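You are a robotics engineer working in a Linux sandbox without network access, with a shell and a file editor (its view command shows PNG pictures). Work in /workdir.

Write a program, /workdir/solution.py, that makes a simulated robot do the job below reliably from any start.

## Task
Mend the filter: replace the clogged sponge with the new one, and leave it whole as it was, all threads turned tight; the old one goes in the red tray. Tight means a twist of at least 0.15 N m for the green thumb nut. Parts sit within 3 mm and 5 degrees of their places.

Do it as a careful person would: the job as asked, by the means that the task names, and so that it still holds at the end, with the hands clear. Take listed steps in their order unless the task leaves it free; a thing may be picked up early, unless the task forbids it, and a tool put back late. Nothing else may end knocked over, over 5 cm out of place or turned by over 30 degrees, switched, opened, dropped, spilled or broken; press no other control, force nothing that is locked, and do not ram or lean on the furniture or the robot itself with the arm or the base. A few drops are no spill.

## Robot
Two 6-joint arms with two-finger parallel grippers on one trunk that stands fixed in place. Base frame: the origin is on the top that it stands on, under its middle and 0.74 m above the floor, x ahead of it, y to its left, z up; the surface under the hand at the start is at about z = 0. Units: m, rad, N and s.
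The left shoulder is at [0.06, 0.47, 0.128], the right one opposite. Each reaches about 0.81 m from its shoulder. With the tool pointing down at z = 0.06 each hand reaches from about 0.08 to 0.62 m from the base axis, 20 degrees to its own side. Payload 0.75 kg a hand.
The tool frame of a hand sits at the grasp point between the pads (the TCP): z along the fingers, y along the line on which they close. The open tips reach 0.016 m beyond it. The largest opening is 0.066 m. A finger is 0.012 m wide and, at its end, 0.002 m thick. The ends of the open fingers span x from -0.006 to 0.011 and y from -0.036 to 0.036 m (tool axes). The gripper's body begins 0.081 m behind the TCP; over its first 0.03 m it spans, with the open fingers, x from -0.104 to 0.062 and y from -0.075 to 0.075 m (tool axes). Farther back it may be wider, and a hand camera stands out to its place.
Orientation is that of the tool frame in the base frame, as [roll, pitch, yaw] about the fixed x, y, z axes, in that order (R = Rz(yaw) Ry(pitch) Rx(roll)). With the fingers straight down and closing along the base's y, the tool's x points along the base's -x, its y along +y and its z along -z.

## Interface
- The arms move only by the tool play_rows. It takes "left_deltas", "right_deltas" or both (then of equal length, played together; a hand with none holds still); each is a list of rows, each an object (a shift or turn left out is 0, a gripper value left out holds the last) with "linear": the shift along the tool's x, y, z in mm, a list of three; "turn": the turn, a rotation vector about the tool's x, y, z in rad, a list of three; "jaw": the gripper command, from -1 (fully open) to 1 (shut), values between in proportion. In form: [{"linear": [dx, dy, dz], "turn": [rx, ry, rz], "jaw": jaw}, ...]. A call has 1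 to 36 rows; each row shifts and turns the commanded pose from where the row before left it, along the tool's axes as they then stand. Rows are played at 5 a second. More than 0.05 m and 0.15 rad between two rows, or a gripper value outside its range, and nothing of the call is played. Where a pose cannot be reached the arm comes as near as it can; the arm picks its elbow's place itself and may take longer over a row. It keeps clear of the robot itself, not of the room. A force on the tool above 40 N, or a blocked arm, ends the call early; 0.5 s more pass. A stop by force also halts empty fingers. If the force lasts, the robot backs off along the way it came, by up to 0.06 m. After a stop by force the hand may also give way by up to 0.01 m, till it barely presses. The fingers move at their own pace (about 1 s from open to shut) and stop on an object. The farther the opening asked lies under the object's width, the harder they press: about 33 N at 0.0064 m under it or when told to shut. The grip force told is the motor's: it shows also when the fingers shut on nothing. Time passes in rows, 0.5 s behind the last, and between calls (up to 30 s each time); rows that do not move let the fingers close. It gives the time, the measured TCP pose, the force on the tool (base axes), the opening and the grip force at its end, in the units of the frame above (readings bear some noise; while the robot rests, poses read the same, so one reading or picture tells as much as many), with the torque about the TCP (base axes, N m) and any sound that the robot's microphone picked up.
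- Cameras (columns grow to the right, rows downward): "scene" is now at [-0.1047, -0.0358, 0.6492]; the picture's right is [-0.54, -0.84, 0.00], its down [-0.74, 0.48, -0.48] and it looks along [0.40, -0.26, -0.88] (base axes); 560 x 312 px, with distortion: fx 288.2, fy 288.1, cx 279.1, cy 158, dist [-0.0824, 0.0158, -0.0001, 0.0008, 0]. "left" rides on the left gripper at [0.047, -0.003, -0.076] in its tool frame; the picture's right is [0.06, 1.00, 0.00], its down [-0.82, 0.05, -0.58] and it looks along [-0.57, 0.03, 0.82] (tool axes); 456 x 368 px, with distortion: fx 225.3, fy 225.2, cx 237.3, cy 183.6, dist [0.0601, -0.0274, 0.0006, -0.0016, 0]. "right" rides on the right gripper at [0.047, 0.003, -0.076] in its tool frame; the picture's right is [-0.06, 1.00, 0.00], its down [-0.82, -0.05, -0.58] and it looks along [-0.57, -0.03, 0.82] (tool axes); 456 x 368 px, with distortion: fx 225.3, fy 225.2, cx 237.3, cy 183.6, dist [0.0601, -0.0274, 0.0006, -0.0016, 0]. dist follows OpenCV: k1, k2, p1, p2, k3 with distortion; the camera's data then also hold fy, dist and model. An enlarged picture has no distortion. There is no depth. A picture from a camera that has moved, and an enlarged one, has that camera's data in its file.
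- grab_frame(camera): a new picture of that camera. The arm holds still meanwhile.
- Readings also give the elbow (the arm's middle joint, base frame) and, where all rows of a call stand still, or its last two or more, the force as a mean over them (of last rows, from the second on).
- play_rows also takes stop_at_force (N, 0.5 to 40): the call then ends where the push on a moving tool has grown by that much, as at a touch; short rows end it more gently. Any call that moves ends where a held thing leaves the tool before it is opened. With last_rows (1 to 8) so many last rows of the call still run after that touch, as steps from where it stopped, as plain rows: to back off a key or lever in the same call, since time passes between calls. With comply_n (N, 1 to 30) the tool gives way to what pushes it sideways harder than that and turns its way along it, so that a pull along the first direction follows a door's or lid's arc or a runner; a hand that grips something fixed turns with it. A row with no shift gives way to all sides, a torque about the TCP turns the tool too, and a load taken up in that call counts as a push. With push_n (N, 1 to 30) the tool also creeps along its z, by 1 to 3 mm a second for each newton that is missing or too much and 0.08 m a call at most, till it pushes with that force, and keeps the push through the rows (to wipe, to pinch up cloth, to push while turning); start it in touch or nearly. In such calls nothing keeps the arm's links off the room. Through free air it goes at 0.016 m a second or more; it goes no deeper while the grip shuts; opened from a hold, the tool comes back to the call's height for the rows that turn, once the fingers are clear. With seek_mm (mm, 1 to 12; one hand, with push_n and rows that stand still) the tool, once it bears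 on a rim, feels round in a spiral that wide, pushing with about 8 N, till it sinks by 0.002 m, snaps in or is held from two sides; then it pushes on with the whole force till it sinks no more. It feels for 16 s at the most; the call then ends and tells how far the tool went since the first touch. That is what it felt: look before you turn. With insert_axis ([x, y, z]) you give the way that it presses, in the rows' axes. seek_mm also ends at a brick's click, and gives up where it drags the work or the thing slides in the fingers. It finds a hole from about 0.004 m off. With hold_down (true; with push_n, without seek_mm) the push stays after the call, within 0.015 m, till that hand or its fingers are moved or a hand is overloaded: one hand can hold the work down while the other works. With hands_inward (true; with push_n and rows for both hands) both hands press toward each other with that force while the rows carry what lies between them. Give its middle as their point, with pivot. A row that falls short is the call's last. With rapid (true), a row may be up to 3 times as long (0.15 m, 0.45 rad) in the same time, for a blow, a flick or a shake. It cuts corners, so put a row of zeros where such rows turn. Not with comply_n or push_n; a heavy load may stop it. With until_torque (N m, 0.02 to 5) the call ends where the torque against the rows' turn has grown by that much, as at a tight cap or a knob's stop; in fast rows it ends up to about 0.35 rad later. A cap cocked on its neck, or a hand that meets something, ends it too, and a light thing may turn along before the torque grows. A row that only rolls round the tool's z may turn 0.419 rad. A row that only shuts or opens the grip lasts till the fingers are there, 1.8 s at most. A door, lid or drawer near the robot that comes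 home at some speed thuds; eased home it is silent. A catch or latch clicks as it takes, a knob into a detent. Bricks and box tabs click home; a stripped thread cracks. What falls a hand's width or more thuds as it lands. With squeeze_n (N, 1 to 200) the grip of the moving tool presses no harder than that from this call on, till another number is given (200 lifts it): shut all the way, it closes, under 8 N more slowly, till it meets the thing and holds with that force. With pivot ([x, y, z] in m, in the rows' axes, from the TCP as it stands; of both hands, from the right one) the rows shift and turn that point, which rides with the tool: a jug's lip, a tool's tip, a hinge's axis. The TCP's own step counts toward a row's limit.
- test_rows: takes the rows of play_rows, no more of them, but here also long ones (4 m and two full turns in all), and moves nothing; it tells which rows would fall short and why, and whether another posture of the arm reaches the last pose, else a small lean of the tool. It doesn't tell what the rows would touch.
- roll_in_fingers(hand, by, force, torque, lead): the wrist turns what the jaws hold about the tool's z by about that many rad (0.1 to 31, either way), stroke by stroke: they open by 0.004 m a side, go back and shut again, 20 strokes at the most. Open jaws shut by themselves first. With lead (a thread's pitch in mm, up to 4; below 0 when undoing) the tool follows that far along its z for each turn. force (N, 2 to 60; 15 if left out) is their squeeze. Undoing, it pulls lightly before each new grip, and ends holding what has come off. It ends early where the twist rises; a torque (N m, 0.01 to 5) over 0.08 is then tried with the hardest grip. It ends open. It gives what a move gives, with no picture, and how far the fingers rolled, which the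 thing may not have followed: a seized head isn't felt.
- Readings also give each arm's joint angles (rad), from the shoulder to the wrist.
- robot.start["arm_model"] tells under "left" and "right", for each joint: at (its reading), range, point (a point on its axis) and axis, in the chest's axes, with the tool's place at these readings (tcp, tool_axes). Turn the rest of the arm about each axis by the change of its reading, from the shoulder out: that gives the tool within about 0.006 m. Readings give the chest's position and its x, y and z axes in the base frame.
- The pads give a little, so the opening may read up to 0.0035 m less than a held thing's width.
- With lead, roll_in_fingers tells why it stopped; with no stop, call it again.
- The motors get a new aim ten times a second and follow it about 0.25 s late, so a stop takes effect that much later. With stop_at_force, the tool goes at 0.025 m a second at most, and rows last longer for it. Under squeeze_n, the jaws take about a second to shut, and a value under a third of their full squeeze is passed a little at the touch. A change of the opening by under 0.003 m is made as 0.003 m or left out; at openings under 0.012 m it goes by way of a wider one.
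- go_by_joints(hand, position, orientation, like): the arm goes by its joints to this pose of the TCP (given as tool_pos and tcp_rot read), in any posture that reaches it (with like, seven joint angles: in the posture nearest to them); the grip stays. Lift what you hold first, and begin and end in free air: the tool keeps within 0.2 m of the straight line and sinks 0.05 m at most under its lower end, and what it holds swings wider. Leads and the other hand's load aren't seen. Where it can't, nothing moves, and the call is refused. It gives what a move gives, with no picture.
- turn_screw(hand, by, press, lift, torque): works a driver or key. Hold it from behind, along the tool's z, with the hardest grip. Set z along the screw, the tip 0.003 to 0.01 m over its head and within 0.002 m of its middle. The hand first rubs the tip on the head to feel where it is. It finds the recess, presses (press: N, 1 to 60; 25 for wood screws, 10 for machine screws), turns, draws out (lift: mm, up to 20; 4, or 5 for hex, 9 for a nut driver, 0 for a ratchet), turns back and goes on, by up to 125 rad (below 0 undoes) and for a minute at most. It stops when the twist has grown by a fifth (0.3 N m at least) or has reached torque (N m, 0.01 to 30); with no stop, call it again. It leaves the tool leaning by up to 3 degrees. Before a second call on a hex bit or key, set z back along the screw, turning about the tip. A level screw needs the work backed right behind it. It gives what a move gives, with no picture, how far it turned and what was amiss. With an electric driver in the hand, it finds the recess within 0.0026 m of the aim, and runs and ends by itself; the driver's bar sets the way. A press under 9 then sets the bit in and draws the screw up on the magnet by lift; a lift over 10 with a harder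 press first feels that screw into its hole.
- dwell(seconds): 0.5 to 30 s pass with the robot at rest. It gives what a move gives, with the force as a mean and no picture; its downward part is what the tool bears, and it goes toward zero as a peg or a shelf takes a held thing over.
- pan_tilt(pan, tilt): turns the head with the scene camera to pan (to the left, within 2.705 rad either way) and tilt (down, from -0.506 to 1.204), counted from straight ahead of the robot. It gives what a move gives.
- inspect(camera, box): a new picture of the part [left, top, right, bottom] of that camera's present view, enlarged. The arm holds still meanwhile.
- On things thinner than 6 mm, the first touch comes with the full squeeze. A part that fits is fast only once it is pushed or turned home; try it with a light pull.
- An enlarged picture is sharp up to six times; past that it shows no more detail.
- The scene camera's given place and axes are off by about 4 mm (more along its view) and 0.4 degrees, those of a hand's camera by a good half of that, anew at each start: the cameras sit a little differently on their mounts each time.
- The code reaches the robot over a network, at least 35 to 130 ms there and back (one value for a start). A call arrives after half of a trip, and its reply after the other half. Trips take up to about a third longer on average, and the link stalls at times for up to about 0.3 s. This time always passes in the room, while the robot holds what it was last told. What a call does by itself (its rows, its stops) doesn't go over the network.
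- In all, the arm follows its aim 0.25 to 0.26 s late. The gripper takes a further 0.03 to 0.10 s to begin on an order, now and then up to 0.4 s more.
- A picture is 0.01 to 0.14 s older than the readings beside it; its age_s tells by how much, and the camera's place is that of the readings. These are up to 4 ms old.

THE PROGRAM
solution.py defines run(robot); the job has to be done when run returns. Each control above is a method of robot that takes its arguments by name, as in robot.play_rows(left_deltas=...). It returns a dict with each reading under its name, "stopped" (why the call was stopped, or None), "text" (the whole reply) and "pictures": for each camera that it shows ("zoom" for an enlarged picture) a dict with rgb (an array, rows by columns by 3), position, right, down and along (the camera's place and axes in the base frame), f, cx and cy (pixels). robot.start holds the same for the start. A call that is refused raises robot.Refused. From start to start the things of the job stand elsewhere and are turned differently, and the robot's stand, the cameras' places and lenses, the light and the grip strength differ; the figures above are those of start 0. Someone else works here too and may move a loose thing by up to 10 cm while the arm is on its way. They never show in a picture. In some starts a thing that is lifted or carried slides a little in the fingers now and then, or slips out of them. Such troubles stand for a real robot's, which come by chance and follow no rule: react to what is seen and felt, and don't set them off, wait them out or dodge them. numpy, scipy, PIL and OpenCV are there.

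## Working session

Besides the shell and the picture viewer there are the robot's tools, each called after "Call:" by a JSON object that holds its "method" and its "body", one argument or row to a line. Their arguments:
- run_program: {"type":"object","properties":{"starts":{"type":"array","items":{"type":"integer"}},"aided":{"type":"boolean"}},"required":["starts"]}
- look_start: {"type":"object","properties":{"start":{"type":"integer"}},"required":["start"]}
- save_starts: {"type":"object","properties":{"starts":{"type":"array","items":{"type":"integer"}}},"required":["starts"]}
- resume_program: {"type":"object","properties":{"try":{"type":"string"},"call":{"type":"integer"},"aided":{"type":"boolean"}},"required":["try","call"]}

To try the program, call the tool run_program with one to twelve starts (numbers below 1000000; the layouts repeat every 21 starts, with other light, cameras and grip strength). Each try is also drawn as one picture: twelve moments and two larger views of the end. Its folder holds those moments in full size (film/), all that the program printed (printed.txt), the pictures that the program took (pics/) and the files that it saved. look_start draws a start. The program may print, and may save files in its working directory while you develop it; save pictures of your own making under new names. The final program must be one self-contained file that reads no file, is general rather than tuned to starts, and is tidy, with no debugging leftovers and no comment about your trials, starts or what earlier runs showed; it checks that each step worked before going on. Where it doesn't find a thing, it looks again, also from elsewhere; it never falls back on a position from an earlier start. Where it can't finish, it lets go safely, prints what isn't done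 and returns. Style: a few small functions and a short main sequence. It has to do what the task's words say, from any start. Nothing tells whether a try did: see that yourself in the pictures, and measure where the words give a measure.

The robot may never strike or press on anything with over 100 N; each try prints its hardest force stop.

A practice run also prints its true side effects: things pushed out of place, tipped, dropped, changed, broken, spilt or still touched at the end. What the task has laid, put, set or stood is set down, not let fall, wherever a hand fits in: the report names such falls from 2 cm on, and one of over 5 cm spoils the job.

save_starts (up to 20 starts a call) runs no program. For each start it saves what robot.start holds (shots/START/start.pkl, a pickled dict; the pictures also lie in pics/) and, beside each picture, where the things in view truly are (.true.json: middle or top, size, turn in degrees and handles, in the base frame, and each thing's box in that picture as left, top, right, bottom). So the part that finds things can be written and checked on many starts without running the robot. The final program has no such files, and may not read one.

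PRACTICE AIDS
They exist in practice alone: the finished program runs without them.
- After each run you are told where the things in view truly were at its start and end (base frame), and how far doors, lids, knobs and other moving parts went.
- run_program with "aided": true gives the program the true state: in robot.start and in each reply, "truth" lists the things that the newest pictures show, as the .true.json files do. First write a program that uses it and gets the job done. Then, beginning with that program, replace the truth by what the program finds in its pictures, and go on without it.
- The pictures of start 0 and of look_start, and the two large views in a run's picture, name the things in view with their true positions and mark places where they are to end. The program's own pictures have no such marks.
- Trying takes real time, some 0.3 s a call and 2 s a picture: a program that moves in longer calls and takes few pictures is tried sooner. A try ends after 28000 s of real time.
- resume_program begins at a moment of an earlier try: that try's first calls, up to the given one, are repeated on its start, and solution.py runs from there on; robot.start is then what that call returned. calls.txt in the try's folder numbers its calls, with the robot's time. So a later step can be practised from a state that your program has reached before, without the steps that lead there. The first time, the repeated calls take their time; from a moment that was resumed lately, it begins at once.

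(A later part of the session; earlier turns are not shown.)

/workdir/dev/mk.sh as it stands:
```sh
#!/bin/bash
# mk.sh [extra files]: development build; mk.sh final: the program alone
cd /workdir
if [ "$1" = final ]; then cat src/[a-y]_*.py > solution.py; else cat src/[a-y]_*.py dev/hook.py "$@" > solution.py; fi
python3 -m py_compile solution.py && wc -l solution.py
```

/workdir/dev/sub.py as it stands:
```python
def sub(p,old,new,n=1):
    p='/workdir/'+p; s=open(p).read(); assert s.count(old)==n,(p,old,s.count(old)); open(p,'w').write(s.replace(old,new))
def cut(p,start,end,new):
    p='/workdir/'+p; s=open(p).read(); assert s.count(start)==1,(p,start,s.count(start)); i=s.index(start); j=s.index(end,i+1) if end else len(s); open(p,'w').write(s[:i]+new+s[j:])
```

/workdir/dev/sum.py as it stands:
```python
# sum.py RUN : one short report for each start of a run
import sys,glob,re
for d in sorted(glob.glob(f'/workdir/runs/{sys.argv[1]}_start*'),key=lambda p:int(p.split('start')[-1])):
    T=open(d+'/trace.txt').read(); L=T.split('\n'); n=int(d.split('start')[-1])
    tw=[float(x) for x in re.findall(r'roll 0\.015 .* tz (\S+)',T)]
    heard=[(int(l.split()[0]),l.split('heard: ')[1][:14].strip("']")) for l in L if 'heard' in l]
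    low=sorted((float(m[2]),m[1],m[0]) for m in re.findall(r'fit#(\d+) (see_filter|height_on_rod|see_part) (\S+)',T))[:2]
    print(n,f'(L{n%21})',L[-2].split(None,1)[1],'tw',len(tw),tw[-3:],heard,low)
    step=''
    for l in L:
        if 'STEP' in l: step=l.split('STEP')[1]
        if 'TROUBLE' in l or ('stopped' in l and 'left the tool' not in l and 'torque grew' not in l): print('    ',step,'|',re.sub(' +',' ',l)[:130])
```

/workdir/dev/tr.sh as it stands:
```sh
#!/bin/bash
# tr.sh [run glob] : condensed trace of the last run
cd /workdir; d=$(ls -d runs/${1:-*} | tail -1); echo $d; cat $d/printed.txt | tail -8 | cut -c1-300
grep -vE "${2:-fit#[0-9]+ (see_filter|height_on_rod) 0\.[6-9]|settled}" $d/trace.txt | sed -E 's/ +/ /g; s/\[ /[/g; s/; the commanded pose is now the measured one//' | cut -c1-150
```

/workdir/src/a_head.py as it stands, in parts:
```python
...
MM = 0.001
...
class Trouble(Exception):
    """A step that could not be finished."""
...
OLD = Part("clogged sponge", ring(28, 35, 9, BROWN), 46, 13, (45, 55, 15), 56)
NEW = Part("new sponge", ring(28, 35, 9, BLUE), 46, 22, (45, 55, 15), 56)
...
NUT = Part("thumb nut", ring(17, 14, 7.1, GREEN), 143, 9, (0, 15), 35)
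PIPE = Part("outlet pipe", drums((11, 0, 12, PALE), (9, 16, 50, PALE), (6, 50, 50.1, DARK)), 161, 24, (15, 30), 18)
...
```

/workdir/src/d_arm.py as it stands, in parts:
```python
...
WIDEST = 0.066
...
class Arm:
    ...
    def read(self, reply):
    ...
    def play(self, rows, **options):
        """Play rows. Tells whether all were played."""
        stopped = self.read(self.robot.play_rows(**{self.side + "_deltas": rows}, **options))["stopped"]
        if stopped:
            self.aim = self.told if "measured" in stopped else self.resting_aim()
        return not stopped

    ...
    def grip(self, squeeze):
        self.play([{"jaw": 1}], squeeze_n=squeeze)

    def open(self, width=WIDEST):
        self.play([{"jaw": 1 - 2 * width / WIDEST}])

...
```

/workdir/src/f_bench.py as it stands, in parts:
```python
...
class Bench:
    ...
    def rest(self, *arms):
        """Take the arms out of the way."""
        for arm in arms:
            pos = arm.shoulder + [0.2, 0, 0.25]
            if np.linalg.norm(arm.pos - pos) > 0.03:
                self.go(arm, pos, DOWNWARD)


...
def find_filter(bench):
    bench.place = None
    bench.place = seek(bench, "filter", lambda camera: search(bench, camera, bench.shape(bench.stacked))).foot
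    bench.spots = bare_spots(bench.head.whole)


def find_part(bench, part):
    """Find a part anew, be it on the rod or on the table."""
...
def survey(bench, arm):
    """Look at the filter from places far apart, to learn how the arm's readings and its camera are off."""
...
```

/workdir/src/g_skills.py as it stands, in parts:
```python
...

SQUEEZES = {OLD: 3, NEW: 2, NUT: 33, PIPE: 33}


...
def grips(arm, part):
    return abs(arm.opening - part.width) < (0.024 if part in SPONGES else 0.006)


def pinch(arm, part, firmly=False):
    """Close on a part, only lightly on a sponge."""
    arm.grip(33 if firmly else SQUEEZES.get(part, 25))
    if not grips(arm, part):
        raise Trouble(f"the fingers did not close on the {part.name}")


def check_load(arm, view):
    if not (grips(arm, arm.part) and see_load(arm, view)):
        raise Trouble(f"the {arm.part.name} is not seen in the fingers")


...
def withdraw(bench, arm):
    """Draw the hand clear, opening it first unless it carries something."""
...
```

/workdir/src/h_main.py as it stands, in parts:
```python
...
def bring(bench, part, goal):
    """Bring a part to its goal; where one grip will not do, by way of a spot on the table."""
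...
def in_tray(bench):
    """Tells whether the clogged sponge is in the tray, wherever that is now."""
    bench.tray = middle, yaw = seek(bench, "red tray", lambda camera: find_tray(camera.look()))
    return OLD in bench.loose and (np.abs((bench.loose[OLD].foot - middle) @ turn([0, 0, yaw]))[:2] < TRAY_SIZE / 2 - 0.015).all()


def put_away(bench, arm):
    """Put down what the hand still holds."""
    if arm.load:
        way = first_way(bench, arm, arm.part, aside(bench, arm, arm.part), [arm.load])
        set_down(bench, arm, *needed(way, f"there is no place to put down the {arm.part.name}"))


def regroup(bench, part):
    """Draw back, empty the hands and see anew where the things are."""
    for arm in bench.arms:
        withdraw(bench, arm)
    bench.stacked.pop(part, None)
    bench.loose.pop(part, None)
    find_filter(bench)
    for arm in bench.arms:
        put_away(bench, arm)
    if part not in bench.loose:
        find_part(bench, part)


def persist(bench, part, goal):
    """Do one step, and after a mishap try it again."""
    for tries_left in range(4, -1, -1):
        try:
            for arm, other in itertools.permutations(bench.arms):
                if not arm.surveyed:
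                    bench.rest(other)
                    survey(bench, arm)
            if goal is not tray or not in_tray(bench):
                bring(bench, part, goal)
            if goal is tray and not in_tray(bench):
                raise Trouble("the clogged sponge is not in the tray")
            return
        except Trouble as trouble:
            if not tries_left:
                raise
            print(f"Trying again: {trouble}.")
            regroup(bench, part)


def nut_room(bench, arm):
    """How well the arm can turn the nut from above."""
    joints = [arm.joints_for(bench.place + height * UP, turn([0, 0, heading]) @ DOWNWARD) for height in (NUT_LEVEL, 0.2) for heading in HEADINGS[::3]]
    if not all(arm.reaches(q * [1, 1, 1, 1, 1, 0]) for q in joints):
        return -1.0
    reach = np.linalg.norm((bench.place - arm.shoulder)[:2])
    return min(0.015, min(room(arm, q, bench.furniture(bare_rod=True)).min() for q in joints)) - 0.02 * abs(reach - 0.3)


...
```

```bash
cd /workdir; for s in 1 9 14 7; do echo start $s; grep -E "TEST|>>|TROUBLE" runs/030_start$s/trace.txt | sed -E 's/stopped in row ([0-9]+) \(right hand\): the held thing left the tool.*/LEFT \1/' | cut -c1-200; done
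```

```text
start 1
  35 >> ['LEFT 1
  46 TEST 0.051 200 46.6/2.3 50.0/1.7 50.0/1.1 50.0/0.5 50.0/0.5 50.0/0.4 [(-12.5, 0)] [(-12.4, 1)] [(-12.6, 1)]
  57 >> ['LEFT 1
  68 TEST 0.0505 200 47.9/2.8 50.7/0.1 49.6/2.0 49.6/0.8 49.6/1.0 49.6/1.0 [(-12.6, 0)] [(-13.4, 1)] [(-12.8, 1)]
  81 >> ['LEFT 1
  92 TEST 0.0515 200 47.9/1.8 51.3/0.0 51.3/1.3 51.3/1.1 51.3/1.3 51.3/1.7 [(-12.2, 0)] [(-12.8, 1)] [(-12.5, 1)]
 109 >> ['LEFT 5
 116 TEST 0.051 1 52.0/1.4 51.3/0.4 51.3/0.3 51.3/0.4 51.3/0.2 51.3/0.9 [(-12.6, 0)] [(-29.8, 0)] [(-30.8, 1)]
 131 >> ['LEFT 1
 138 TEST 0.051 4 50.7/1.8 51.0/1.4 51.0/1.7 50.7/1.4 50.7/1.2 50.7/1.2 [(-12.2, 0)] [(-12.7, 1)] [(-12.8, 1)]
 147 >> ['LEFT 1
 158 TEST 0.051 200 48.3/2.4 50.0/1.0 50.0/0.2 50.0/0.6 50.0/1.3 50.0/0.5 [(-12.6, 0)] [(-12.7, 1)] [(-13.1, 1)]
 168 >> ['LEFT 1
 179 TEST 0.05 200 46.6/2.6 49.3/1.2 49.0/0.7 49.3/1.0 49.3/1.4 49.3/0.8 [(-11.7, 0)] [(-11.8, 1)] [(-11.8, 1)]
 200 TEST 0.051 1 51.3/0.1 51.3/1.0 51.3/0.5 51.3/0.3 51.3/0.7 51.3/0.5 [(-12.3, 0)] [(-12.6, 0)] [(-12.5, 0)]
 210 >> ['LEFT 1
 221 TEST 0.051 4 50.3/1.6 51.0/0.7 50.7/1.2 50.7/0.2 51.0/0.5 50.7/0.0 [(-12.1, 0)] [(-12.7, 1)] [(-11.9, 1)]
start 9
  27  !!TROUBLE see_part the new sponge is not seen where it stood
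start 14
  45 TEST 0.051 200 51.4/1.0 51.2/0.1 51.2/0.3 51.2/0.8 51.2/0.8 51.2/0.1 [(-14.7, 0)] [(-15.0, 0)] [(-15.5, 0)]
  67 TEST 0.0505 200 51.0/0.9 50.8/0.8 50.8/1.0 50.8/0.8 50.8/0.4 50.8/1.2 [(-14.7, 0)] [(-14.7, 0)] [(-14.7, 0)]
  76 >> ['LEFT 1
  87 TEST 0.0515 200 50.4/0.7 50.2/0.7 50.2/0.6 50.2/0.7 50.2/0.8 50.2/1.0 [(-14.5, 0)] [(-15.4, 0)] [(-15.2, 1)]
 106 >> ['LEFT 4
 110 TEST 0.051 1 53.3/6.9 51.7/1.9 51.2/0.9 51.2/1.3 51.2/1.2 51.2/0.8 [(-15.4, 0)] [(-15.5, 0)] [(-16.9, 0)]
 131 TEST 0.051 4 51.4/1.4 51.4/1.6 51.4/1.1 51.4/1.7 51.4/1.8 51.4/1.7 [(-14.4, 0)] [(-14.5, 0)] [(-14.5, 0)]
 144 >> ['LEFT 1
 155 TEST 0.051 200 51.0/2.2 51.0/1.1 51.0/1.5 51.0/0.8 51.0/1.1 51.0/1.1 [(-14.3, 0)] [(-15.3, 0)] [(-14.1, 1)]
 175 TEST 0.05 200 50.4/1.2 50.4/1.4 50.4/1.6 50.4/1.3 50.4/0.7 50.4/1.2 [(-14.7, 0)] [(-14.4, 0)] [(-15.0, 0)]
 198 TEST 0.051 1 51.4/1.4 51.4/1.4 51.4/1.5 51.4/0.8 51.4/1.3 51.4/1.0 [(-14.5, 0)] [(-15.2, 0)] [(-14.9, 0)]
 207 >> ['LEFT 1
 212 >> ['LEFT 1
 219 TEST 0.051 4 50.4/1.1 50.8/0.4 50.8/0.6 50.8/1.0 50.8/0.7 50.8/0.4 [(-15.0, 0)] [(-15.3, 0)] [(-15.6, 1)]
start 7
  35 >> ['LEFT 1
  46 TEST 0.051 200 46.9/2.3 50.9/1.0 50.9/0.3 50.9/0.8 50.9/0.1 50.9/0.6 [(-13.1, 0)] [(-13.8, 1)] [(-13.4, 1)]
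  61 >> ['LEFT 1
  68 TEST 0.0505 200 50.3/1.3 50.2/0.8 50.2/0.8 50.2/0.1 50.2/0.9 50.2/0.1 [(-14.1, 0)] [(-14.0, 1)] [(-14.3, 1)]
  78 >> ['LEFT 1
  89 TEST 0.0515 200 51.1/0.3 51.1/1.0 51.1/0.3 51.1/0.8 51.1/0.8 51.1/1.5 [(-14.0, 0)] [(-14.7, 1)] [(-15.0, 1)]
  99 >> ['LEFT 1
 110 TEST 0.051 1 50.5/0.9 51.1/0.4 51.1/0.2 51.1/0.6 51.1/0.3 51.1/0.4 [(-15.0, 0)] [(-15.3, 0)] [(-15.0, 1)]
 120 >> ['LEFT 1
 125 >> ['LEFT 1
 132 TEST 0.051 4 51.5/0.4 51.1/0.5 50.9/0.4 50.9/0.7 50.9/0.9 50.9/0.6 [(-13.1, 0)] [(-14.3, 1)] [(-14.1, 1)]
 144 >> ['LEFT 1
 155 TEST 0.051 200 49.2/1.9 50.9/0.2 51.1/0.4 51.1/0.8 51.1/1.0 51.1/0.8 [(-13.3, 0)] [(-13.3, 1)] [(-13.6, 1)]
 166 >> ['LEFT 1
 177 TEST 0.05 200 49.6/0.7 50.0/1.0 50.0/0.8 50.0/0.7 50.0/0.4 50.0/0.9 [(-14.9, 0)] [(-15.7, 1)] [(-15.7, 1)]
 193 >> ['LEFT 1
 197 >> ['LEFT 2
 199 >> ['LEFT 2
 202 TEST 0.051 1 53.2/0.8 50.9/0.0 51.1/1.0 51.1/0.6 51.1/1.0 51.1/0.8 [(-14.0, 0)] [(-14.3, 1)] [(-14.2, 2)]
 225 TEST 0.051 4 52.4/8.1 51.1/1.0 51.1/1.2 51.1/1.5 51.1/1.6 51.1/1.3 [(-13.7, 0)] [(-14.2, 0)] [(-14.8, 0)]
```

```bash
cd /workdir; cat > /tmp/e.py <<'EOF'
exec(open('/workdir/dev/sub.py').read())
g='/workdir/src/g_skills.py'; h='/workdir/src/h_main.py'; d='/workdir/src/d_arm.py'
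sub(g,'SQUEEZES = {OLD: 3, NEW: 2, NUT: 33, PIPE: 33}\n','SQUEEZES = {OLD: 3, NUT: 33, PIPE: 33}\nSOFT_GRIP = 0.0507  # an opening that holds a sponge and leaves its hole wider than the rod\n')
cut(g,'def pinch(','def check_load(','''def cradle(arm):
    """Close on a sponge so that its hole stays open, giving it time to spring back."""
    width = SOFT_GRIP
    for _ in range(5):
        arm.open(width, squeeze_n=200)
        arm.read(arm.robot.dwell(seconds=2.5))
        if abs(arm.opening - SOFT_GRIP) < 0.85 * MM:
            return
        width += np.clip(0.5 * (SOFT_GRIP - arm.opening), -MM, MM)
        arm.open()
    raise Trouble("the fingers get no light hold on the sponge")


def pinch(arm, part, firmly=False):
    if part is NEW:
        return cradle(arm)
    arm.grip(33 if firmly else SQUEEZES.get(part, 25))
    if not grips(arm, part):
        raise Trouble(f"the fingers did not close on the {part.name}")


''')
sub(d,'''    def open(self, width=WIDEST):
        self.play([{"jaw": 1 - 2 * width / WIDEST}])''','''    def open(self, width=WIDEST, **options):
        self.play([{"jaw": 1 - 2 * width / WIDEST}], **options)''')
cut(h,'def regroup(','def nut_room(','''def regroup(bench, part):
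    """Draw back, empty the hands and see anew where the things are."""
    for arm in bench.arms:
        withdraw(bench, arm)
    bench.stacked.pop(part, None)
    bench.loose.pop(part, None)
    find_filter(bench)
    for arm in bench.arms:
        put_away(bench, arm)
    if part not in bench.loose:
        find_part(bench, part)


def do_step(bench, part, goal):
    for arm, other in itertools.permutations(bench.arms):
        if not arm.surveyed:
            bench.rest(other)
            survey(bench, arm)
    if goal is not tray or not in_tray(bench):
        bring(bench, part, goal)
    if goal is tray and not in_tray(bench):
        raise Trouble("the clogged sponge is not in the tray")


def persist(bench, part, goal):
    """Do one step, and after a mishap try it again."""
    for attempt in range(7):
        try:
            if attempt:
                regroup(bench, part)
            return do_step(bench, part, goal)
        except Trouble as trouble:
            print(f"Mishap: {trouble}.")
    raise Trouble(f"too many mishaps with the {part.name}")


''')
EOF
python3 /tmp/e.py; cat dev/sub.py; dev/mk.sh; grep -n "def pinch" -B14 -A8 src/g_skills.py | head -40
```

```text
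def sub(p,old,new,n=1):
    p='/workdir/'+p; s=open(p).read(); assert s.count(old)==n,(p,old,s.count(old)); open(p,'w').write(s.replace(old,new))
def cut(p,start,end,new):
    p='/workdir/'+p; s=open(p).read(); assert s.count(start)==1,(p,start,s.count(start)); i=s.index(start); j=s.index(end,i+1) if end else len(s); open(p,'w').write(s[:i]+new+s[j:])
1457 solution.py
17-def above(foot):
18-    """The place over a foot where a part is clear of the rod and of its neighbours."""
19-    return np.r_[foot[:2], ROD_TOP + 0.035 if on_rod(foot) else 0.065]
20-
21-
22-def way_to(bench, arm, part, foot, holds=None):
23-    """The hold and heading with which the arm takes or puts a part there once the other arm has made way, or None."""
24-    return best_way(arm, holds or holds_for(part), [foot, above(foot)], bench.furniture(part, on_rod(foot)))
25-
26-
27-def grips(arm, part):
28-    return abs(arm.opening - part.width) < (0.024 if part in SPONGES else 0.006)
29-
30-
31:def pinch(arm, part, firmly=False):
32-    """Close on a part, only lightly on a sponge."""
33-    arm.grip(33 if firmly else SQUEEZES.get(part, 25))
34-    if not grips(arm, part):
35-        raise Trouble(f"the fingers did not close on the {part.name}")
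36-
37-
38-def check_load(arm, view):
39-    if not (grips(arm, arm.part) and see_load(arm, view)):Traceback (most recent call last):
  File "/tmp/e.py", line 3, in <module>
    sub(g,'SQUEEZES = {OLD: 3, NEW: 2, NUT: 33, PIPE: 33}\n','SQUEEZES = {OLD: 3, NUT: 33, PIPE: 33}\nSOFT_GRIP = 0.0507  # an opening that holds a sponge and leaves its hole wider than the rod\n')
    ~~~^^^^^^^^^^^^^^^^^^^^^^^^^^^^^^^^^^^^^^^^^^^^^^^^^^^^^^^^^^^^^^^^^^^^^^^^^^^^^^^^^^^^^^^^^^^^^^^^^^^^^^^^^^^^^^^^^^^^^^^^^^^^^^^^^^^^^^^^^^^^^^^^^^^^^^^^^^^^^^^^^^^^^^^^^^^^^^^^^^^^^^^^^^^^^^
  File "<string>", line 2, in sub
FileNotFoundError: [Errno 2] No such file or directory: '/workdir//workdir/src/g_skills.py'
```

```bash
cd /workdir; sed -i "s#'/workdir/src/#'src/#g" /tmp/e.py; python3 /tmp/e.py; dev/mk.sh; grep -n "def cradle" src/g_skills.py
```

```text
1475 solution.py
32:def cradle(arm):
```

Call:
{"method": "run_program", "body": {
  "starts": [1,9,14,2,4,5,6,8],
  "aided": true
}}

```text
start 1: the program ran to its end; ended at 958 s after 617 calls; force stops 0; side effects: none; picture: runs/031_start1/film.png
truly, at the start (base frame, m): filter stand middle [0.251, -0.09, 0.086], turned -162.0 degrees; green gravel basket middle [0.251, -0.09, 0.033], turned -162.0 degrees; new sponge middle [0.116, -0.13, 0.018], turned -115.0 degrees; white ring basket middle [0.251, -0.09, 0.094], turned -162.0 degrees; orange carbon basket middle [0.251, -0.09, 0.12], turned -162.0 degrees; filter cover middle [0.251, -0.09, 0.138], turned -162.0 degrees; green thumb nut middle [0.251, -0.09, 0.15], turned -162.0 degrees; outlet pipe middle [0.251, -0.09, 0.186], turned -162.0 degrees; clogged sponge middle [0.251, -0.09, 0.063], turned -162.0 degrees; tower scrap top [0.137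, 0.149, 0.004], turned -110.0 degrees; leaflet middle [0.422, -0.455, 0.133], turned -101.0 degrees
truly, at the end (base frame, m): filter stand middle [0.244, -0.109, 0.086], turned -166.0 degrees; green gravel basket middle [0.244, -0.108, 0.033], turned -166.0 degrees; new sponge middle [0.244, -0.109, 0.063], turned 30.0 degrees; white ring basket middle [0.244, -0.108, 0.094], turned -162.0 degrees; orange carbon basket middle [0.244, -0.109, 0.12], turned -27.0 degrees; filter cover middle [0.244, -0.109, 0.138], turned -9.0 degrees; green thumb nut middle [0.244, -0.109, 0.15], turned 90.0 degrees; outlet pipe middle [0.244, -0.109, 0.186], turned -143.0 degrees; clogged sponge middle [0.143, 0.152, 0.022], turned 169.0 degrees; tower scrap top [0.137, 0.15, 0.004], turned -110.0 degrees; leaflet middle [0.422, -0.455, 0.133], turned -101.0 degrees

start 9: the program ran to its end; ended at 943 s after 628 calls; force stops 0; side effects: none; picture: runs/031_start9/film.png
truly, at the start (base frame, m): filter stand middle [0.283, -0.001, 0.086], turned -101.0 degrees; green gravel basket middle [0.283, -0.001, 0.033], turned -101.0 degrees; new sponge middle [0.118, -0.186, 0.018], turned -106.0 degrees; white ring basket middle [0.283, -0.001, 0.094], turned -101.0 degrees; orange carbon basket middle [0.283, -0.001, 0.12], turned -101.0 degrees; filter cover middle [0.283, -0.001, 0.138], turned -101.0 degrees; green thumb nut middle [0.283, -0.001, 0.15], turned -101.0 degrees; outlet pipe middle [0.283, -0.001, 0.186], turned -101.0 degrees; clogged sponge middle [0.283, -0.001, 0.063], turned -101.0 degrees; tower scrap top [0.233, 0.199, 0.004], turned -122.0 degrees; red tray middle [0.233, 0.199, 0.015], turned -122.0 degrees; leaflet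 middle [0.39, -0.322, 0.133], turned -90.0 degrees
truly, at the end (base frame, m): filter stand middle [0.275, -0.012, 0.086], turned -94.0 degrees; green gravel basket middle [0.275, -0.012, 0.033], turned -94.0 degrees; new sponge middle [0.275, -0.013, 0.063], turned -154.0 degrees; white ring basket middle [0.276, -0.012, 0.094], turned -82.0 degrees; orange carbon basket middle [0.275, -0.011, 0.12], turned -80.0 degrees; filter cover middle [0.275, -0.012, 0.138], turned 8.0 degrees; green thumb nut middle [0.275, -0.012, 0.15], turned 132.0 degrees; outlet pipe middle [0.275, -0.012, 0.186], turned -89.0 degrees; clogged sponge middle [0.232, 0.2, 0.022], turned 33.0 degrees; tower scrap top [0.233, 0.199, 0.004], turned -122.0 degrees; leaflet middle [0.39, -0.322, 0.133], turned -90.0 degrees

start 14: the program ran to its end; ended at 1002 s after 626 calls; force stops 0; side effects: none; picture: runs/031_start14/film.png
truly, at the start (base frame, m): filter stand middle [0.06, -0.238, 0.086], turned -24.0 degrees; green gravel basket middle [0.06, -0.238, 0.033], turned -24.0 degrees; new sponge middle [0.151, -0.243, 0.018], turned -82.0 degrees; white ring basket middle [0.06, -0.238, 0.094], turned -24.0 degrees; orange carbon basket middle [0.06, -0.238, 0.12], turned -24.0 degrees; filter cover middle [0.06, -0.238, 0.138], turned -24.0 degrees; green thumb nut middle [0.06, -0.238, 0.15], turned -24.0 degrees; outlet pipe middle [0.06, -0.238, 0.186], turned -24.0 degrees; clogged sponge middle [0.06, -0.238, 0.063], turned -24.0 degrees; tower scrap top [0.252, 0.116, 0.004], turned -129.0 degrees; leaflet middle [0.356, -0.422, 0.133], turned -73.0 degrees
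truly, at the end (base frame, m): filter stand middle [0.064, -0.243, 0.086], turned -25.0 degrees; green gravel basket middle [0.064, -0.243, 0.033], turned -25.0 degrees; new sponge middle [0.064, -0.244, 0.063], turned -146.0 degrees; white ring basket middle [0.064, -0.243, 0.094], turned -17.0 degrees; orange carbon basket middle [0.064, -0.243, 0.12], turned -158.0 degrees; filter cover middle [0.064, -0.243, 0.138], turned -18.0 degrees; green thumb nut middle [0.064, -0.243, 0.15], turned -145.0 degrees; outlet pipe middle [0.064, -0.243, 0.186], turned -157.0 degrees; clogged sponge middle [0.258, 0.115, 0.022], turned 154.0 degrees; tower scrap top [0.252, 0.116, 0.004], turned -129.0 degrees; leaflet middle [0.356, -0.422, 0.133], turned -73.0 degrees
Mishap: the right arm was stopped in row 10 (right hand): the held thing left the tool; the commanded pose is now the measured one.

start 2: the program ran to its end; ended at 1135 s after 686 calls; force stops 0; side effects: none; picture: runs/031_start2/film.png
truly, at the start (base frame, m): filter stand middle [0.166, -0.035, 0.086], turned -129.0 degrees; green gravel basket middle [0.166, -0.035, 0.033], turned -129.0 degrees; new sponge middle [0.009, -0.261, 0.018], turned -104.0 degrees; white ring basket middle [0.166, -0.035, 0.094], turned -129.0 degrees; orange carbon basket middle [0.166, -0.035, 0.12], turned -129.0 degrees; filter cover middle [0.166, -0.035, 0.138], turned -129.0 degrees; green thumb nut middle [0.166, -0.035, 0.15], turned -129.0 degrees; outlet pipe middle [0.166, -0.035, 0.186], turned -129.0 degrees; clogged sponge middle [0.166, -0.035, 0.063], turned -129.0 degrees; tower scrap top [0.062, 0.264, 0.004], turned -95.0 degrees; leaflet middle [0.384, -0.415, 0.133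], turned -71.0 degrees; red tray middle [0.062, 0.264, 0.015], turned -95.0 degrees
truly, at the end (base frame, m): filter stand middle [0.161, -0.04, 0.086], turned -122.0 degrees; green gravel basket middle [0.161, -0.04, 0.033], turned -122.0 degrees; new sponge middle [0.162, -0.039, 0.063], turned -113.0 degrees; white ring basket middle [0.162, -0.04, 0.094], turned -128.0 degrees; orange carbon basket middle [0.162, -0.04, 0.12], turned -126.0 degrees; filter cover middle [0.161, -0.04, 0.138], turned -115.0 degrees; green thumb nut middle [0.161, -0.04, 0.15], turned 111.0 degrees; outlet pipe middle [0.161, -0.04, 0.186], turned -122.0 degrees; clogged sponge middle [0.066, 0.262, 0.022], turned -147.0 degrees; tower scrap top [0.062, 0.264, 0.004], turned -95.0 degrees; leaflet middle [0.384, -0.415, 0.133], turned -71.0 degrees
Mishap: the right arm was stopped in row 5 (right hand): the force on the tool changed by as much as was asked; the commanded pose now lies on the row's line, as far along as the tool got.
Mishap: the new sponge is not seen where it stood.
Mishap: the new sponge is not seen in the fingers.
Mishap: the new sponge is not seen where it stood.

start 4: the program ran to its end; ended at 907 s after 642 calls; force stops 1, the hardest at 42 N; side effects: none; picture: runs/031_start4/film.png
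truly, at the start (base frame, m): filter stand middle [0.131, -0.053, 0.086], turned -6.0 degrees; green gravel basket middle [0.131, -0.053, 0.033], turned -6.0 degrees; new sponge middle [0.187, -0.129, 0.018], turned -57.0 degrees; white ring basket middle [0.131, -0.053, 0.094], turned -6.0 degrees; orange carbon basket middle [0.131, -0.053, 0.12], turned -6.0 degrees; filter cover middle [0.131, -0.053, 0.138], turned -6.0 degrees; green thumb nut middle [0.131, -0.053, 0.15], turned -6.0 degrees; outlet pipe middle [0.131, -0.053, 0.186], turned -6.0 degrees; clogged sponge middle [0.131, -0.053, 0.063], turned -6.0 degrees; tower scrap top [0.198, 0.239, 0.004], turned -107.0 degrees; leaflet middle [0.45, -0.353, 0.133], turned -88.0 degrees; red tray middle [0.198, 0.239, 0.015], turned -107.0 degrees
truly, at the end (base frame, m): filter stand middle [0.129, -0.052, 0.086], turned 6.0 degrees; green gravel basket middle [0.129, -0.052, 0.033], turned 6.0 degrees; new sponge middle [0.129, -0.052, 0.064], turned -35.0 degrees; white ring basket middle [0.228, 0.074, 0.013], turned -13.0 degrees; orange carbon basket middle [0.174, -0.253, 0.013], turned -23.0 degrees; filter cover middle [0.311, -0.058, 0.005], turned -22.0 degrees; green thumb nut middle [0.099, -0.193, 0.007], turned -153.0 degrees; outlet pipe middle [0.023, -0.13, 0.025], turned 33.0 degrees; clogged sponge middle [0.211, 0.237, 0.022], turned 148.0 degrees; tower scrap top [0.22, 0.232, 0.004], turned -108.0 degrees; leaflet middle [0.45, -0.353, 0.133], turned -88.0 degrees; red tray middle [0.22, 0.232, 0.015], turned -108.0 degrees
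Mishap: the white basket is not seen where it stood.
Mishap: the white basket is not seen where it stood.
Mishap: the fingers did not close on the white basket.
Mishap: the right arm was stopped in row 5 (right hand): the force on the tool passed its limit at 42 N (the readings are from after the stop); the commanded pose is now the measured one.
Mishap: the white basket is not seen where it stood.
Mishap: no hand reaches the white basket.
Mishap: no hand reaches the white basket.
Stopped: too many mishaps with the white basket. Not done: fit the white basket, fit the orange basket, fit the cover, fit the thumb nut, fit the outlet pipe.

start 5: the program ran to its end; ended at 1065 s after 670 calls; force stops 0; side effects: none; picture: runs/031_start5/film.png
truly, at the start (base frame, m): filter stand middle [0.133, -0.005, 0.086], turned -73.0 degrees; green gravel basket middle [0.133, -0.005, 0.033], turned -73.0 degrees; new sponge middle [0.04, -0.18, 0.018], turned -112.0 degrees; white ring basket middle [0.133, -0.005, 0.094], turned -73.0 degrees; orange carbon basket middle [0.133, -0.005, 0.12], turned -73.0 degrees; filter cover middle [0.133, -0.005, 0.138], turned -73.0 degrees; green thumb nut middle [0.133, -0.005, 0.15], turned -73.0 degrees; outlet pipe middle [0.133, -0.005, 0.186], turned -73.0 degrees; clogged sponge middle [0.133, -0.005, 0.063], turned -73.0 degrees; tower scrap top [0.07, 0.197, 0.004], turned -60.0 degrees; leaflet middle [0.396, -0.32, 0.133], turned -75.0 degrees; red tray middle [0.07, 0.197, 0.015], turned -60.0 degrees
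truly, at the end (base frame, m): filter stand middle [0.133, -0.015, 0.086], turned -80.0 degrees; green gravel basket middle [0.133, -0.015, 0.033], turned -80.0 degrees; new sponge middle [0.133, -0.015, 0.063], turned -78.0 degrees; white ring basket middle [0.133, -0.014, 0.094], turned -106.0 degrees; orange carbon basket middle [0.133, -0.015, 0.12], turned -72.0 degrees; filter cover middle [0.133, -0.015, 0.138], turned -54.0 degrees; green thumb nut middle [0.133, -0.015, 0.15], turned 161.0 degrees; outlet pipe middle [0.133, -0.015, 0.186], turned 12.0 degrees; clogged sponge middle [0.06, 0.188, 0.022], turned 135.0 degrees; tower scrap top [0.07, 0.197, 0.004], turned -60.0 degrees; leaflet middle [0.396, -0.32, 0.133], turned -75.0 degrees
Mishap: the outlet pipe does not sit all the way down.

start 6: the program ran to its end; ended at 1010 s after 639 calls; force stops 0; side effects: none; picture: runs/031_start6/film.png
truly, at the start (base frame, m): filter stand middle [0.285, -0.02, 0.086], turned -121.0 degrees; green gravel basket middle [0.285, -0.02, 0.033], turned -121.0 degrees; new sponge middle [0.211, -0.186, 0.018], turned -116.0 degrees; white ring basket middle [0.285, -0.02, 0.094], turned -121.0 degrees; orange carbon basket middle [0.285, -0.02, 0.12], turned -121.0 degrees; filter cover middle [0.285, -0.02, 0.138], turned -121.0 degrees; green thumb nut middle [0.285, -0.02, 0.15], turned -121.0 degrees; outlet pipe middle [0.285, -0.02, 0.186], turned -121.0 degrees; clogged sponge middle [0.285, -0.02, 0.063], turned -121.0 degrees; tower scrap top [0.131, 0.227, 0.004], turned -91.0 degrees; red tray middle [0.131, 0.227, 0.015], turned -91.0 degrees; leaflet middle [0.435, -0.409, 0.133], turned -72.0 degrees
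truly, at the end (base frame, m): filter stand middle [0.279, -0.03, 0.086], turned -135.0 degrees; green gravel basket middle [0.279, -0.03, 0.033], turned -135.0 degrees; new sponge middle [0.279, -0.031, 0.063], turned 163.0 degrees; white ring basket middle [0.279, -0.031, 0.094], turned -134.0 degrees; orange carbon basket middle [0.278, -0.03, 0.12], turned 163.0 degrees; filter cover middle [0.278, -0.03, 0.138], turned 171.0 degrees; green thumb nut middle [0.279, -0.03, 0.15], turned -154.0 degrees; outlet pipe middle [0.279, -0.03, 0.186], turned -123.0 degrees; clogged sponge middle [0.131, 0.224, 0.022], turned 45.0 degrees; tower scrap top [0.131, 0.227, 0.004], turned -91.0 degrees; leaflet middle [0.435, -0.409, 0.133], turned -72.0 degrees

start 8: the program ran to its end; ended at 958 s after 601 calls; force stops 0; side effects: none; picture: runs/031_start8/film.png
truly, at the start (base frame, m): filter stand middle [0.163, -0.169, 0.086], turned -77.0 degrees; green gravel basket middle [0.163, -0.169, 0.033], turned -77.0 degrees; new sponge middle [0.213, -0.339, 0.018], turned -83.0 degrees; white ring basket middle [0.163, -0.169, 0.094], turned -77.0 degrees; orange carbon basket middle [0.163, -0.169, 0.12], turned -77.0 degrees; filter cover middle [0.163, -0.169, 0.138], turned -77.0 degrees; green thumb nut middle [0.163, -0.169, 0.15], turned -77.0 degrees; outlet pipe middle [0.163, -0.169, 0.186], turned -77.0 degrees; clogged sponge middle [0.163, -0.169, 0.063], turned -77.0 degrees; tower scrap top [0.191, 0.183, 0.004], turned -107.0 degrees; leaflet middle [0.428, -0.386, 0.133], turned -90.0 degrees; red tray middle [0.191, 0.183, 0.015], turned -107.0 degrees
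truly, at the end (base frame, m): filter stand middle [0.157, -0.177, 0.086], turned -68.0 degrees; green gravel basket middle [0.157, -0.177, 0.033], turned -68.0 degrees; new sponge middle [0.158, -0.177, 0.063], turned -34.0 degrees; white ring basket middle [0.157, -0.178, 0.094], turned -68.0 degrees; orange carbon basket middle [0.157, -0.178, 0.12], turned -67.0 degrees; filter cover middle [0.157, -0.177, 0.138], turned -66.0 degrees; green thumb nut middle [0.157, -0.177, 0.15], turned 178.0 degrees; outlet pipe middle [0.157, -0.177, 0.186], turned -66.0 degrees; clogged sponge middle [0.192, 0.186, 0.022], turned 175.0 degrees; tower scrap top [0.191, 0.183, 0.004], turned -107.0 degrees; leaflet middle [0.428, -0.386, 0.133], turned -90.0 degrees
```

```bash
cd /workdir; python3 dev/sum.py 031; dev/tr.sh 031_start4 | sed -n '/STEP 4/,/STEP 5/p' | head -30;  dev/tr.sh 031_start4 | sed -n '/STEP 7/,$p' | head -70
```

```text
1 (L1) END t=958/1447 tw 16 [0.28, 0.34, 0.31] [(70, 'pop'), (605, 'snap')] [(0.59, 'see_filter', '106'), (0.59, 'see_filter', '64')]
2 (L2) END t=1135/1522 tw 25 [0.31, 0.3, 0.34] [(64, 'pop'), (675, 'snap')] [(0.48, 'height_on_rod', '177'), (0.5, 'see_filter', '201')]
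      6 new sponge rod |  329 >> ["stopped in row 5 (right hand): the force on the tool changed by as much as was asked; the commanded pose now lies on the
      6 new sponge rod |  329 !!TROUBLE lower the right arm was stopped in row 5 (right hand): the force on the tool changed by as much as was asked; the c
      6 new sponge rod |  345 !!TROUBLE see_part the new sponge is not seen where it stood
      6 new sponge rod |  365 !!TROUBLE lift the new sponge is not seen in the fingers
      6 new sponge rod |  381 !!TROUBLE see_part the new sponge is not seen where it stood
4 (L4) END t=907/1169 tw 0 [] [(71, 'pop')] [(0.27, 'height_on_rod', '287'), (0.28, 'height_on_rod', '250')]
      7 white basket rod |  350 !!TROUBLE see_part the white basket is not seen where it stood
      7 white basket rod |  390 !!TROUBLE see_part the white basket is not seen where it stood
      7 white basket rod |  446 !!TROUBLE pinch the fingers did not close on the white basket
      7 white basket rod |  490 >> ['stopped in row 5 (right hand): the force on the tool passed its limit at 42 N (the readings are from after the stop); th
      7 white basket rod |  490 !!TROUBLE settle the right arm was stopped in row 5 (right hand): the force on the tool passed its limit at 42 N (the reading
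      7 white basket rod |  546 !!TROUBLE see_part the white basket is not seen where it stood
      7 white basket rod |  593 !!TROUBLE take no hand reaches the white basket
      7 white basket rod |  639 !!TROUBLE take no hand reaches the white basket
5 (L5) END t=1065/1610 tw 16 [0.25, 0.32, 0.33] [(75, 'pop'), (595, 'snap'), (630, 'pop'), (658, 'snap')] [(0.55, 'see_filter', '258'), (0.57, 'height_on_rod', '236')]
      11 outlet pipe rod |  604 !!TROUBLE slip_on the outlet pipe does not sit all the way down
6 (L6) END t=1010/1495 tw 21 [0.28, 0.31, 0.34] [(64, 'pop'), (626, 'snap')] [(0.52, 'see_filter', '266'), (0.53, 'see_filter', '78')]
8 (L8) END t=958/1394 tw 15 [0.29, 0.34, 0.37] [(68, 'pop'), (590, 'snap')] [(0.55, 'see_filter', '266'), (0.58, 'see_filter', '207')]
9 (L9) END t=943/1424 tw 19 [0.29, 0.34, 0.34] [(57, 'pop'), (616, 'snap')] [(0.58, 'see_filter', '69'), (0.58, 'see_filter', '81')]
14 (L14) END t=1002/1437 tw 43 [0.29, 0.31, 0.34] [(58, 'pop'), (611, 'snap')] [(0.62, 'see_filter', '44'), (0.63, 'height_on_rod', '31')]
      4 white basket aside |  255 !!TROUBLE lift the right arm was stopped in row 10 (right hand): the held thing left the tool; the commanded pose is now the 
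 276 ==== STEP 4 white basket aside
 276 take white basket t=459/750
 278 TRUTH filsta[129, -54, 86]y6t0 rinbas[130, -54, 94]y-3t0
 280 TRUTH filsta[129, -54, 86]y6t0 rinbas[130, -54, 94]y-3t0
 282 pinch 0.0547 22.0 pos [124.3 -51.3 107.2] F [0.9 0.7 0.3] tz 0.01
 282 lift right white basket t=469/757
 284 fit#141 best_fit 0.79 moved [0.4 1.3 -1.5] lean [-0.5 -1.2] foot [125.2 -49.7 204.2]
 284 load [5. -0.2 26.4] [-13.6 0.1] 0.0547 22.1
 284 TRUTH filsta[129, -54, 86]y6t0 rinbas[129, -54, 218]y-3t0
 284 set_down right [230. 20. 0.] 1.22 t=474/764
 286 fit#142 best_fit 0.84 moved [-0.3 0.2 0.3] lean [0.3 -0.1] foot [228.3 20.4 65.9]
 286 load [4.7 0.3 26.1] [-13.4 0. ] 0.0547 22.6
 286 TRUTH filsta[129, -54, 86]y6t0 rinbas[234, 16, 80]y-13t2
 289 lowered [-0.7 1.8 0.1] pos [229. 20.1 26.6] F [0.7 1.2 2.8] tz 0.02
 292 fit#143 best_fit 0.98 moved [-0.6 1.4 -0.5] lean [-0.5 0.1] foot [229.6 21.4 -0.5]
 292 TRUTH filsta[129, -54, 86]y6t0 rinbas[235, 17, 13]y-13t0
 292 ==== STEP 5 clogged sponge tray
 345 ==== STEP 7 white basket rod
 345 take white basket t=595/859
 348 fit#164 best_fit 0.97 moved [-0.2 0. -0.7] lean [-0.5 0.1] foot [229.6 21.3 -0.7]
 348 TRUTH filsta[129, -52, 86]y6t0 rinbas[235, 17, 13]y-13t0
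 350 fit#165 best_fit 0.24 moved [0.2 18.6 -0.9] lean [0. 0.] foot [229.8 40. -0.9]
 350 !!TROUBLE see_part the white basket is not seen where it stood
 350 regroup white basket t=607/867
 358 fit#166 search 0.72 moved [-3.7 -0.3 8. ] lean [-0.3 0. ] foot [124.8 -51.9 8. ]
 358 find_part white basket t=620/878
 361 fit#167 height_on_rod 0.38 moved [0.9 0.3 0.9] lean [-0.8 0.9] foot [125.5 -51.9 84.9]
 363 fit#168 search 0.26 moved [-1.6 -7.7 1.3] lean [-0.1 0.1] foot [567. -244.2 1.3]
 364 fit#169 search 0.29 moved [-9.8 0.9 0.4] lean [0. 0.2] foot [440.2 -569.6 0.4]
 365 fit#170 search 0.25 moved [-2.6 -1.1 0.9] lean [0.1 0. ] foot [85.4 -630.1 0.9]
 367 fit#171 search 0.20 moved [-6.1 -7.8 1.3] lean [-0.2 0.1] foot [566.5 -244.3 1.3]
 368 fit#172 search 0.30 moved [-7.9 1.6 2.9] lean [-0.1 0.1] foot [442.1 -568.9 2.9]
 369 fit#173 search 0.31 moved [-3.8 -4.2 -2.3] lean [0.1 -0.1] foot [88.2 -621.1 -2.3]
 372 fit#174 height_on_rod 0.33 moved [-0.3 -2.3 -1.1] lean [0.9 1.1] foot [123.6 -54.6 82.9]
 374 fit#175 search 0.22 moved [3.7 -7.3 0. ] lean [-0.1 0. ] foot [568.2 -259.8 0. ]
 375 fit#176 search 0.32 moved [0.6 -3.2 -0.9] lean [0. 0.] foot [183.1 299.3 -0.9]
 376 fit#177 search 0.30 moved [-5.4 0.5 0.2] lean [-0. -0.2] foot [86.6 617.1 0.2]
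 378 fit#178 search 0.30 moved [-2.8 -8.1 -1.2] lean [-0. 0.2] foot [569.7 -260.7 -1.2]
 379 fit#179 search 0.38 moved [-1.6 -2.1 0.7] lean [-0. 0.2] foot [180.9 300.3 0.7]
 380 fit#180 search 0.40 moved [0.9 -1.6 -1.4] lean [0. 0.1] foot [80.9 653.3 -1.4]
 383 fit#181 height_on_rod 0.36 moved [1.3 3.3 1. ] lean [-0.7 -0.3] foot [125.9 -48.4 85. ]
 385 fit#182 search 0.26 moved [-1.9 -0. 0.6] lean [0.2 0. ] foot [448.1 -570.5 0.6]
 386 fit#183 search 0.25 moved [-6.4 -7.4 0.9] lean [-0.1 -0.2] foot [566.2 -231.8 0.9]
 387 fit#184 search 0.56 moved [-8.2 -12.9 -0.2] lean [-0. 0.] foot [151.8 -44.4 -0.2]
 387 take white basket t=635/902
 390 fit#185 best_fit 0.44 moved [-16.7 -0.8 -0. ] lean [-0.1 -0.1] foot [135.1 -45.1 -0. ]
 390 !!TROUBLE see_part the white basket is not seen where it stood
 390 regroup white basket t=649/909
 398 fit#186 search 0.72 moved [-3.8 -0.3 8.4] lean [-0.3 -0. ] foot [124.7 -51.8 8.4]
 398 find_part white basket t=666/922
 401 fit#187 height_on_rod 0.38 moved [1.2 0.5 0.8] lean [-0.4 1.4] foot [125.6 -51.9 84.8]
 403 fit#188 search 0.18 moved [-2.4 -7.1 2.2] lean [-0.1 -0. ] foot [566.1 -243.6 2.2]
 404 fit#189 search 0.34 moved [-9.1 0.2 -0.3] lean [0.1 0.1] foot [440.8 -570.4 -0.3]
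 405 fit#190 search 0.29 moved [-5.5 1.1 -1.9] lean [0. -0.1] foot [86.5 -631.8 -1.9]
 407 fit#191 search 0.26 moved [-4.8 -8.1 0.6] lean [-0.1 -0.1] foot [567.7 -244.6 0.6]
 408 fit#192 search 0.34 moved [-6.9 0.7 2. ] lean [-0. -0.2] foot [443.1 -569.8 2. ]
 409 fit#193 search 0.34 moved [-2.8 -8.2 -2.3] lean [0.1 -0. ] foot [89.1 -625.2 -2.3]
 412 fit#194 height_on_rod 0.36 moved [1.6 -2.8 1.9] lean [-0.2 2.2] foot [125.9 -55.4 85.9]
 414 fit#195 search 0.24 moved [1. -7.7 -1. ] lean [-0. -0.] foot [569.5 -260.2 -1. ]
 415 fit#196 search 0.35 moved [0.6 -3.5 -1. ] lean [0.1 0. ] foot [183. 299. -1.]
 416 fit#197 search 0.38 moved [8.6 4.6 1. ] lean [-0. 0.] foot [108.6 -78.9 1. ]
 418 fit#198 search 0.23 moved [-1.7 -4.9 -1.8] lean [0. 0.1] foot [570.8 -261.4 -1.8]
 419 fit#199 search 0.37 moved [-1.1 -1.9 -0.3] lean [-0.1 0.1] foot [181.4 300.6 -0.3]
 420 fit#200 search 0.37 moved [0.8 -1.4 -1. ] lean [0. 0.] foot [80.8 653.6 -1. ]
 423 fit#201 height_on_rod 0.31 moved [0.4 2.8 0.2] lean [0.2 -2.1] foot [124.5 -48.2 81.3]
 425 fit#202 search 0.29 moved [-0.5 -1.5 -0.6] lean [0.2 -0.1] foot [449.4 -571.9 -0.6]
 426 fit#203 search 0.28 moved [-6.1 4.8 -0. ] lean [-0. 0.1] foot [562.5 -215.7 -0. ]
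 427 fit#204 search 0.30 moved [-1.9 -4.4 -1.5] lean [-0. -0.2] foot [94.1 -609.4 -1.5]
 429 fit#205 search 0.29 moved [-7.1 7.9 1.6] lean [-0.2 0.1] foot [443. -562.6 1.6]
 430 fit#206 search 0.25 moved [-2.2 -5.4 -0.2] lean [-0.1 -0. ] foot [570.4 -229.9 -0.2]
 431 fit#207 search 0.33 moved [-0.8 -1.1 -3.2] lean [0.1 -0.2] foot [95.2 -606.1 -3.2]
 434 fit#208 height_on_rod 0.30 moved [0.4 2.2 -0.3] lean [-0.8 -0.9] foot [124.9 -49.2 80.7]
 436 fit#209 search 0.00 moved [0. 0. -0.] lean [0. 0.] foot [297. 113.5 -0. ]
 437 fit#210 search 0.00 moved [-0. 0. 0.] lean [0. 0.] foot [-25. -291. 0.]
 438 fit#211 search 0.47 moved [-4.3 -12.8 0.9] lean [-0. -0.3] foot [170.2 300.3 0.9]
 438 take white basket t=689/953
 441 fit#212 best_fit 0.51 moved [10.4 -7.8 0.4] lean [0.6 -0.7] foot [180.4 292.6 0.4]
 441 TRUTH filsta[129, -52, 86]y6t0 rinbas[228, 74, 13]y-13t0
 443 fit#213 best_fit 0.51 moved [-2.6 0.8 0.4] lean [0.2 -1.2] foot [177.7 293.9 0.4]
 443 TRUTH filsta[129, -52, 86]y6t0 rinbas[228, 74, 13]y-13t0
 446 !!TROUBLE pinch the fingers did not close on the white basket
 446 regroup white basket t=711/967
 453 fit#214 search 0.71 moved [-3.7 -0.3 8. ] lean [-0.3 -0. ] foot [124.7 -51.8 8. ]
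 453 find_part white basket t=724/978
 456 fit#215 height_on_rod 0.37 moved [0.9 0.3 0.8] lean [-0.7 1.2] foot [125.5 -51.9 84.8]
 458 fit#216 search 0.22 moved [-0.6 -7.9 0.8] lean [0. 0.] foot [567.9 -244.4 0.8]
 459 fit#217 search 0.30 moved [-7.9 -0.8 -1.4] lean [0.1 0. ] foot [442. -571.3 -1.4]
```

```bash
cd /workdir; ls runs/031_start4/pics | sed -n '/^35/p;/^36/p;/^37/p;/^38/p' | tr '\n' ' '; cat dev/show.py; cat dev/mont.py | head -20
```

```text
354_zoom.json 354_zoom.png 357_scene.json 357_scene.png 360_zoom.json 360_zoom.png 362_zoom.json 362_zoom.png 370_zoom.json 370_zoom.png 373_zoom.json 373_zoom.png 375_zoom.json 375_zoom.png 383_zoom.json 383_zoom.png 388_zoom.json 388_zoom.png # show.py RUN "indices" [cols] [scale]
exec(open('/workdir/dev/off.py').read())
run=sys.argv[1]; idx=list(eval(sys.argv[2])); ims=[]
for i in idx:
    v,g,s,b,kw=entry(run,i); ims.append(overlay(v,b,s,.8))
montage(ims,int(sys.argv[3]) if len(sys.argv)>3 else 4,'/workdir/pics/m.png',[f"{i} {log(run)[i]['tag']}" for i in idx],float(sys.argv[4]) if len(sys.argv)>4 else .8)
import sys, glob, numpy as np
from PIL import Image, ImageDraw
def montage(ims, cols, out, labels=None, scale=1):
    ims=[Image.fromarray(i) if isinstance(i,np.ndarray) else i for i in ims]
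    if scale!=1: ims=[i.resize((int(i.width*scale),int(i.height*scale)),Image.LANCZOS) for i in ims]
    W=max(i.width for i in ims); H=max(i.height for i in ims)
    rows=(len(ims)+cols-1)//cols
    M=Image.new('RGB',(W*cols,H*rows)); d=ImageDraw.Draw(M)
    for k,i in enumerate(ims):
        M.paste(i,(k%cols*W,k//cols*H))
        if labels: d.text((k%cols*W+3,k//cols*H+3),str(labels[k]),fill=(255,255,0),stroke_width=1,stroke_fill=(0,0,0))
    M.save(out)
if __name__=='__main__':
    import pickle
    run=sys.argv[1]; cols=int(sys.argv[2]) if len(sys.argv)>2 else 3
    L=pickle.load(open(glob.glob(f'/workdir/runs/{run}*/log.pkl')[0],'rb'))
    idx=eval(sys.argv[3]) if len(sys.argv)>3 else range(len(L))
    sc=float(sys.argv[4]) if len(sys.argv)>4 else 1
    montage([L[i]['pic']['rgb'] for i in idx],cols,'/workdir/pics/m.png',[f"{i} {L[i]['tag']}" for i in idx],sc)
```

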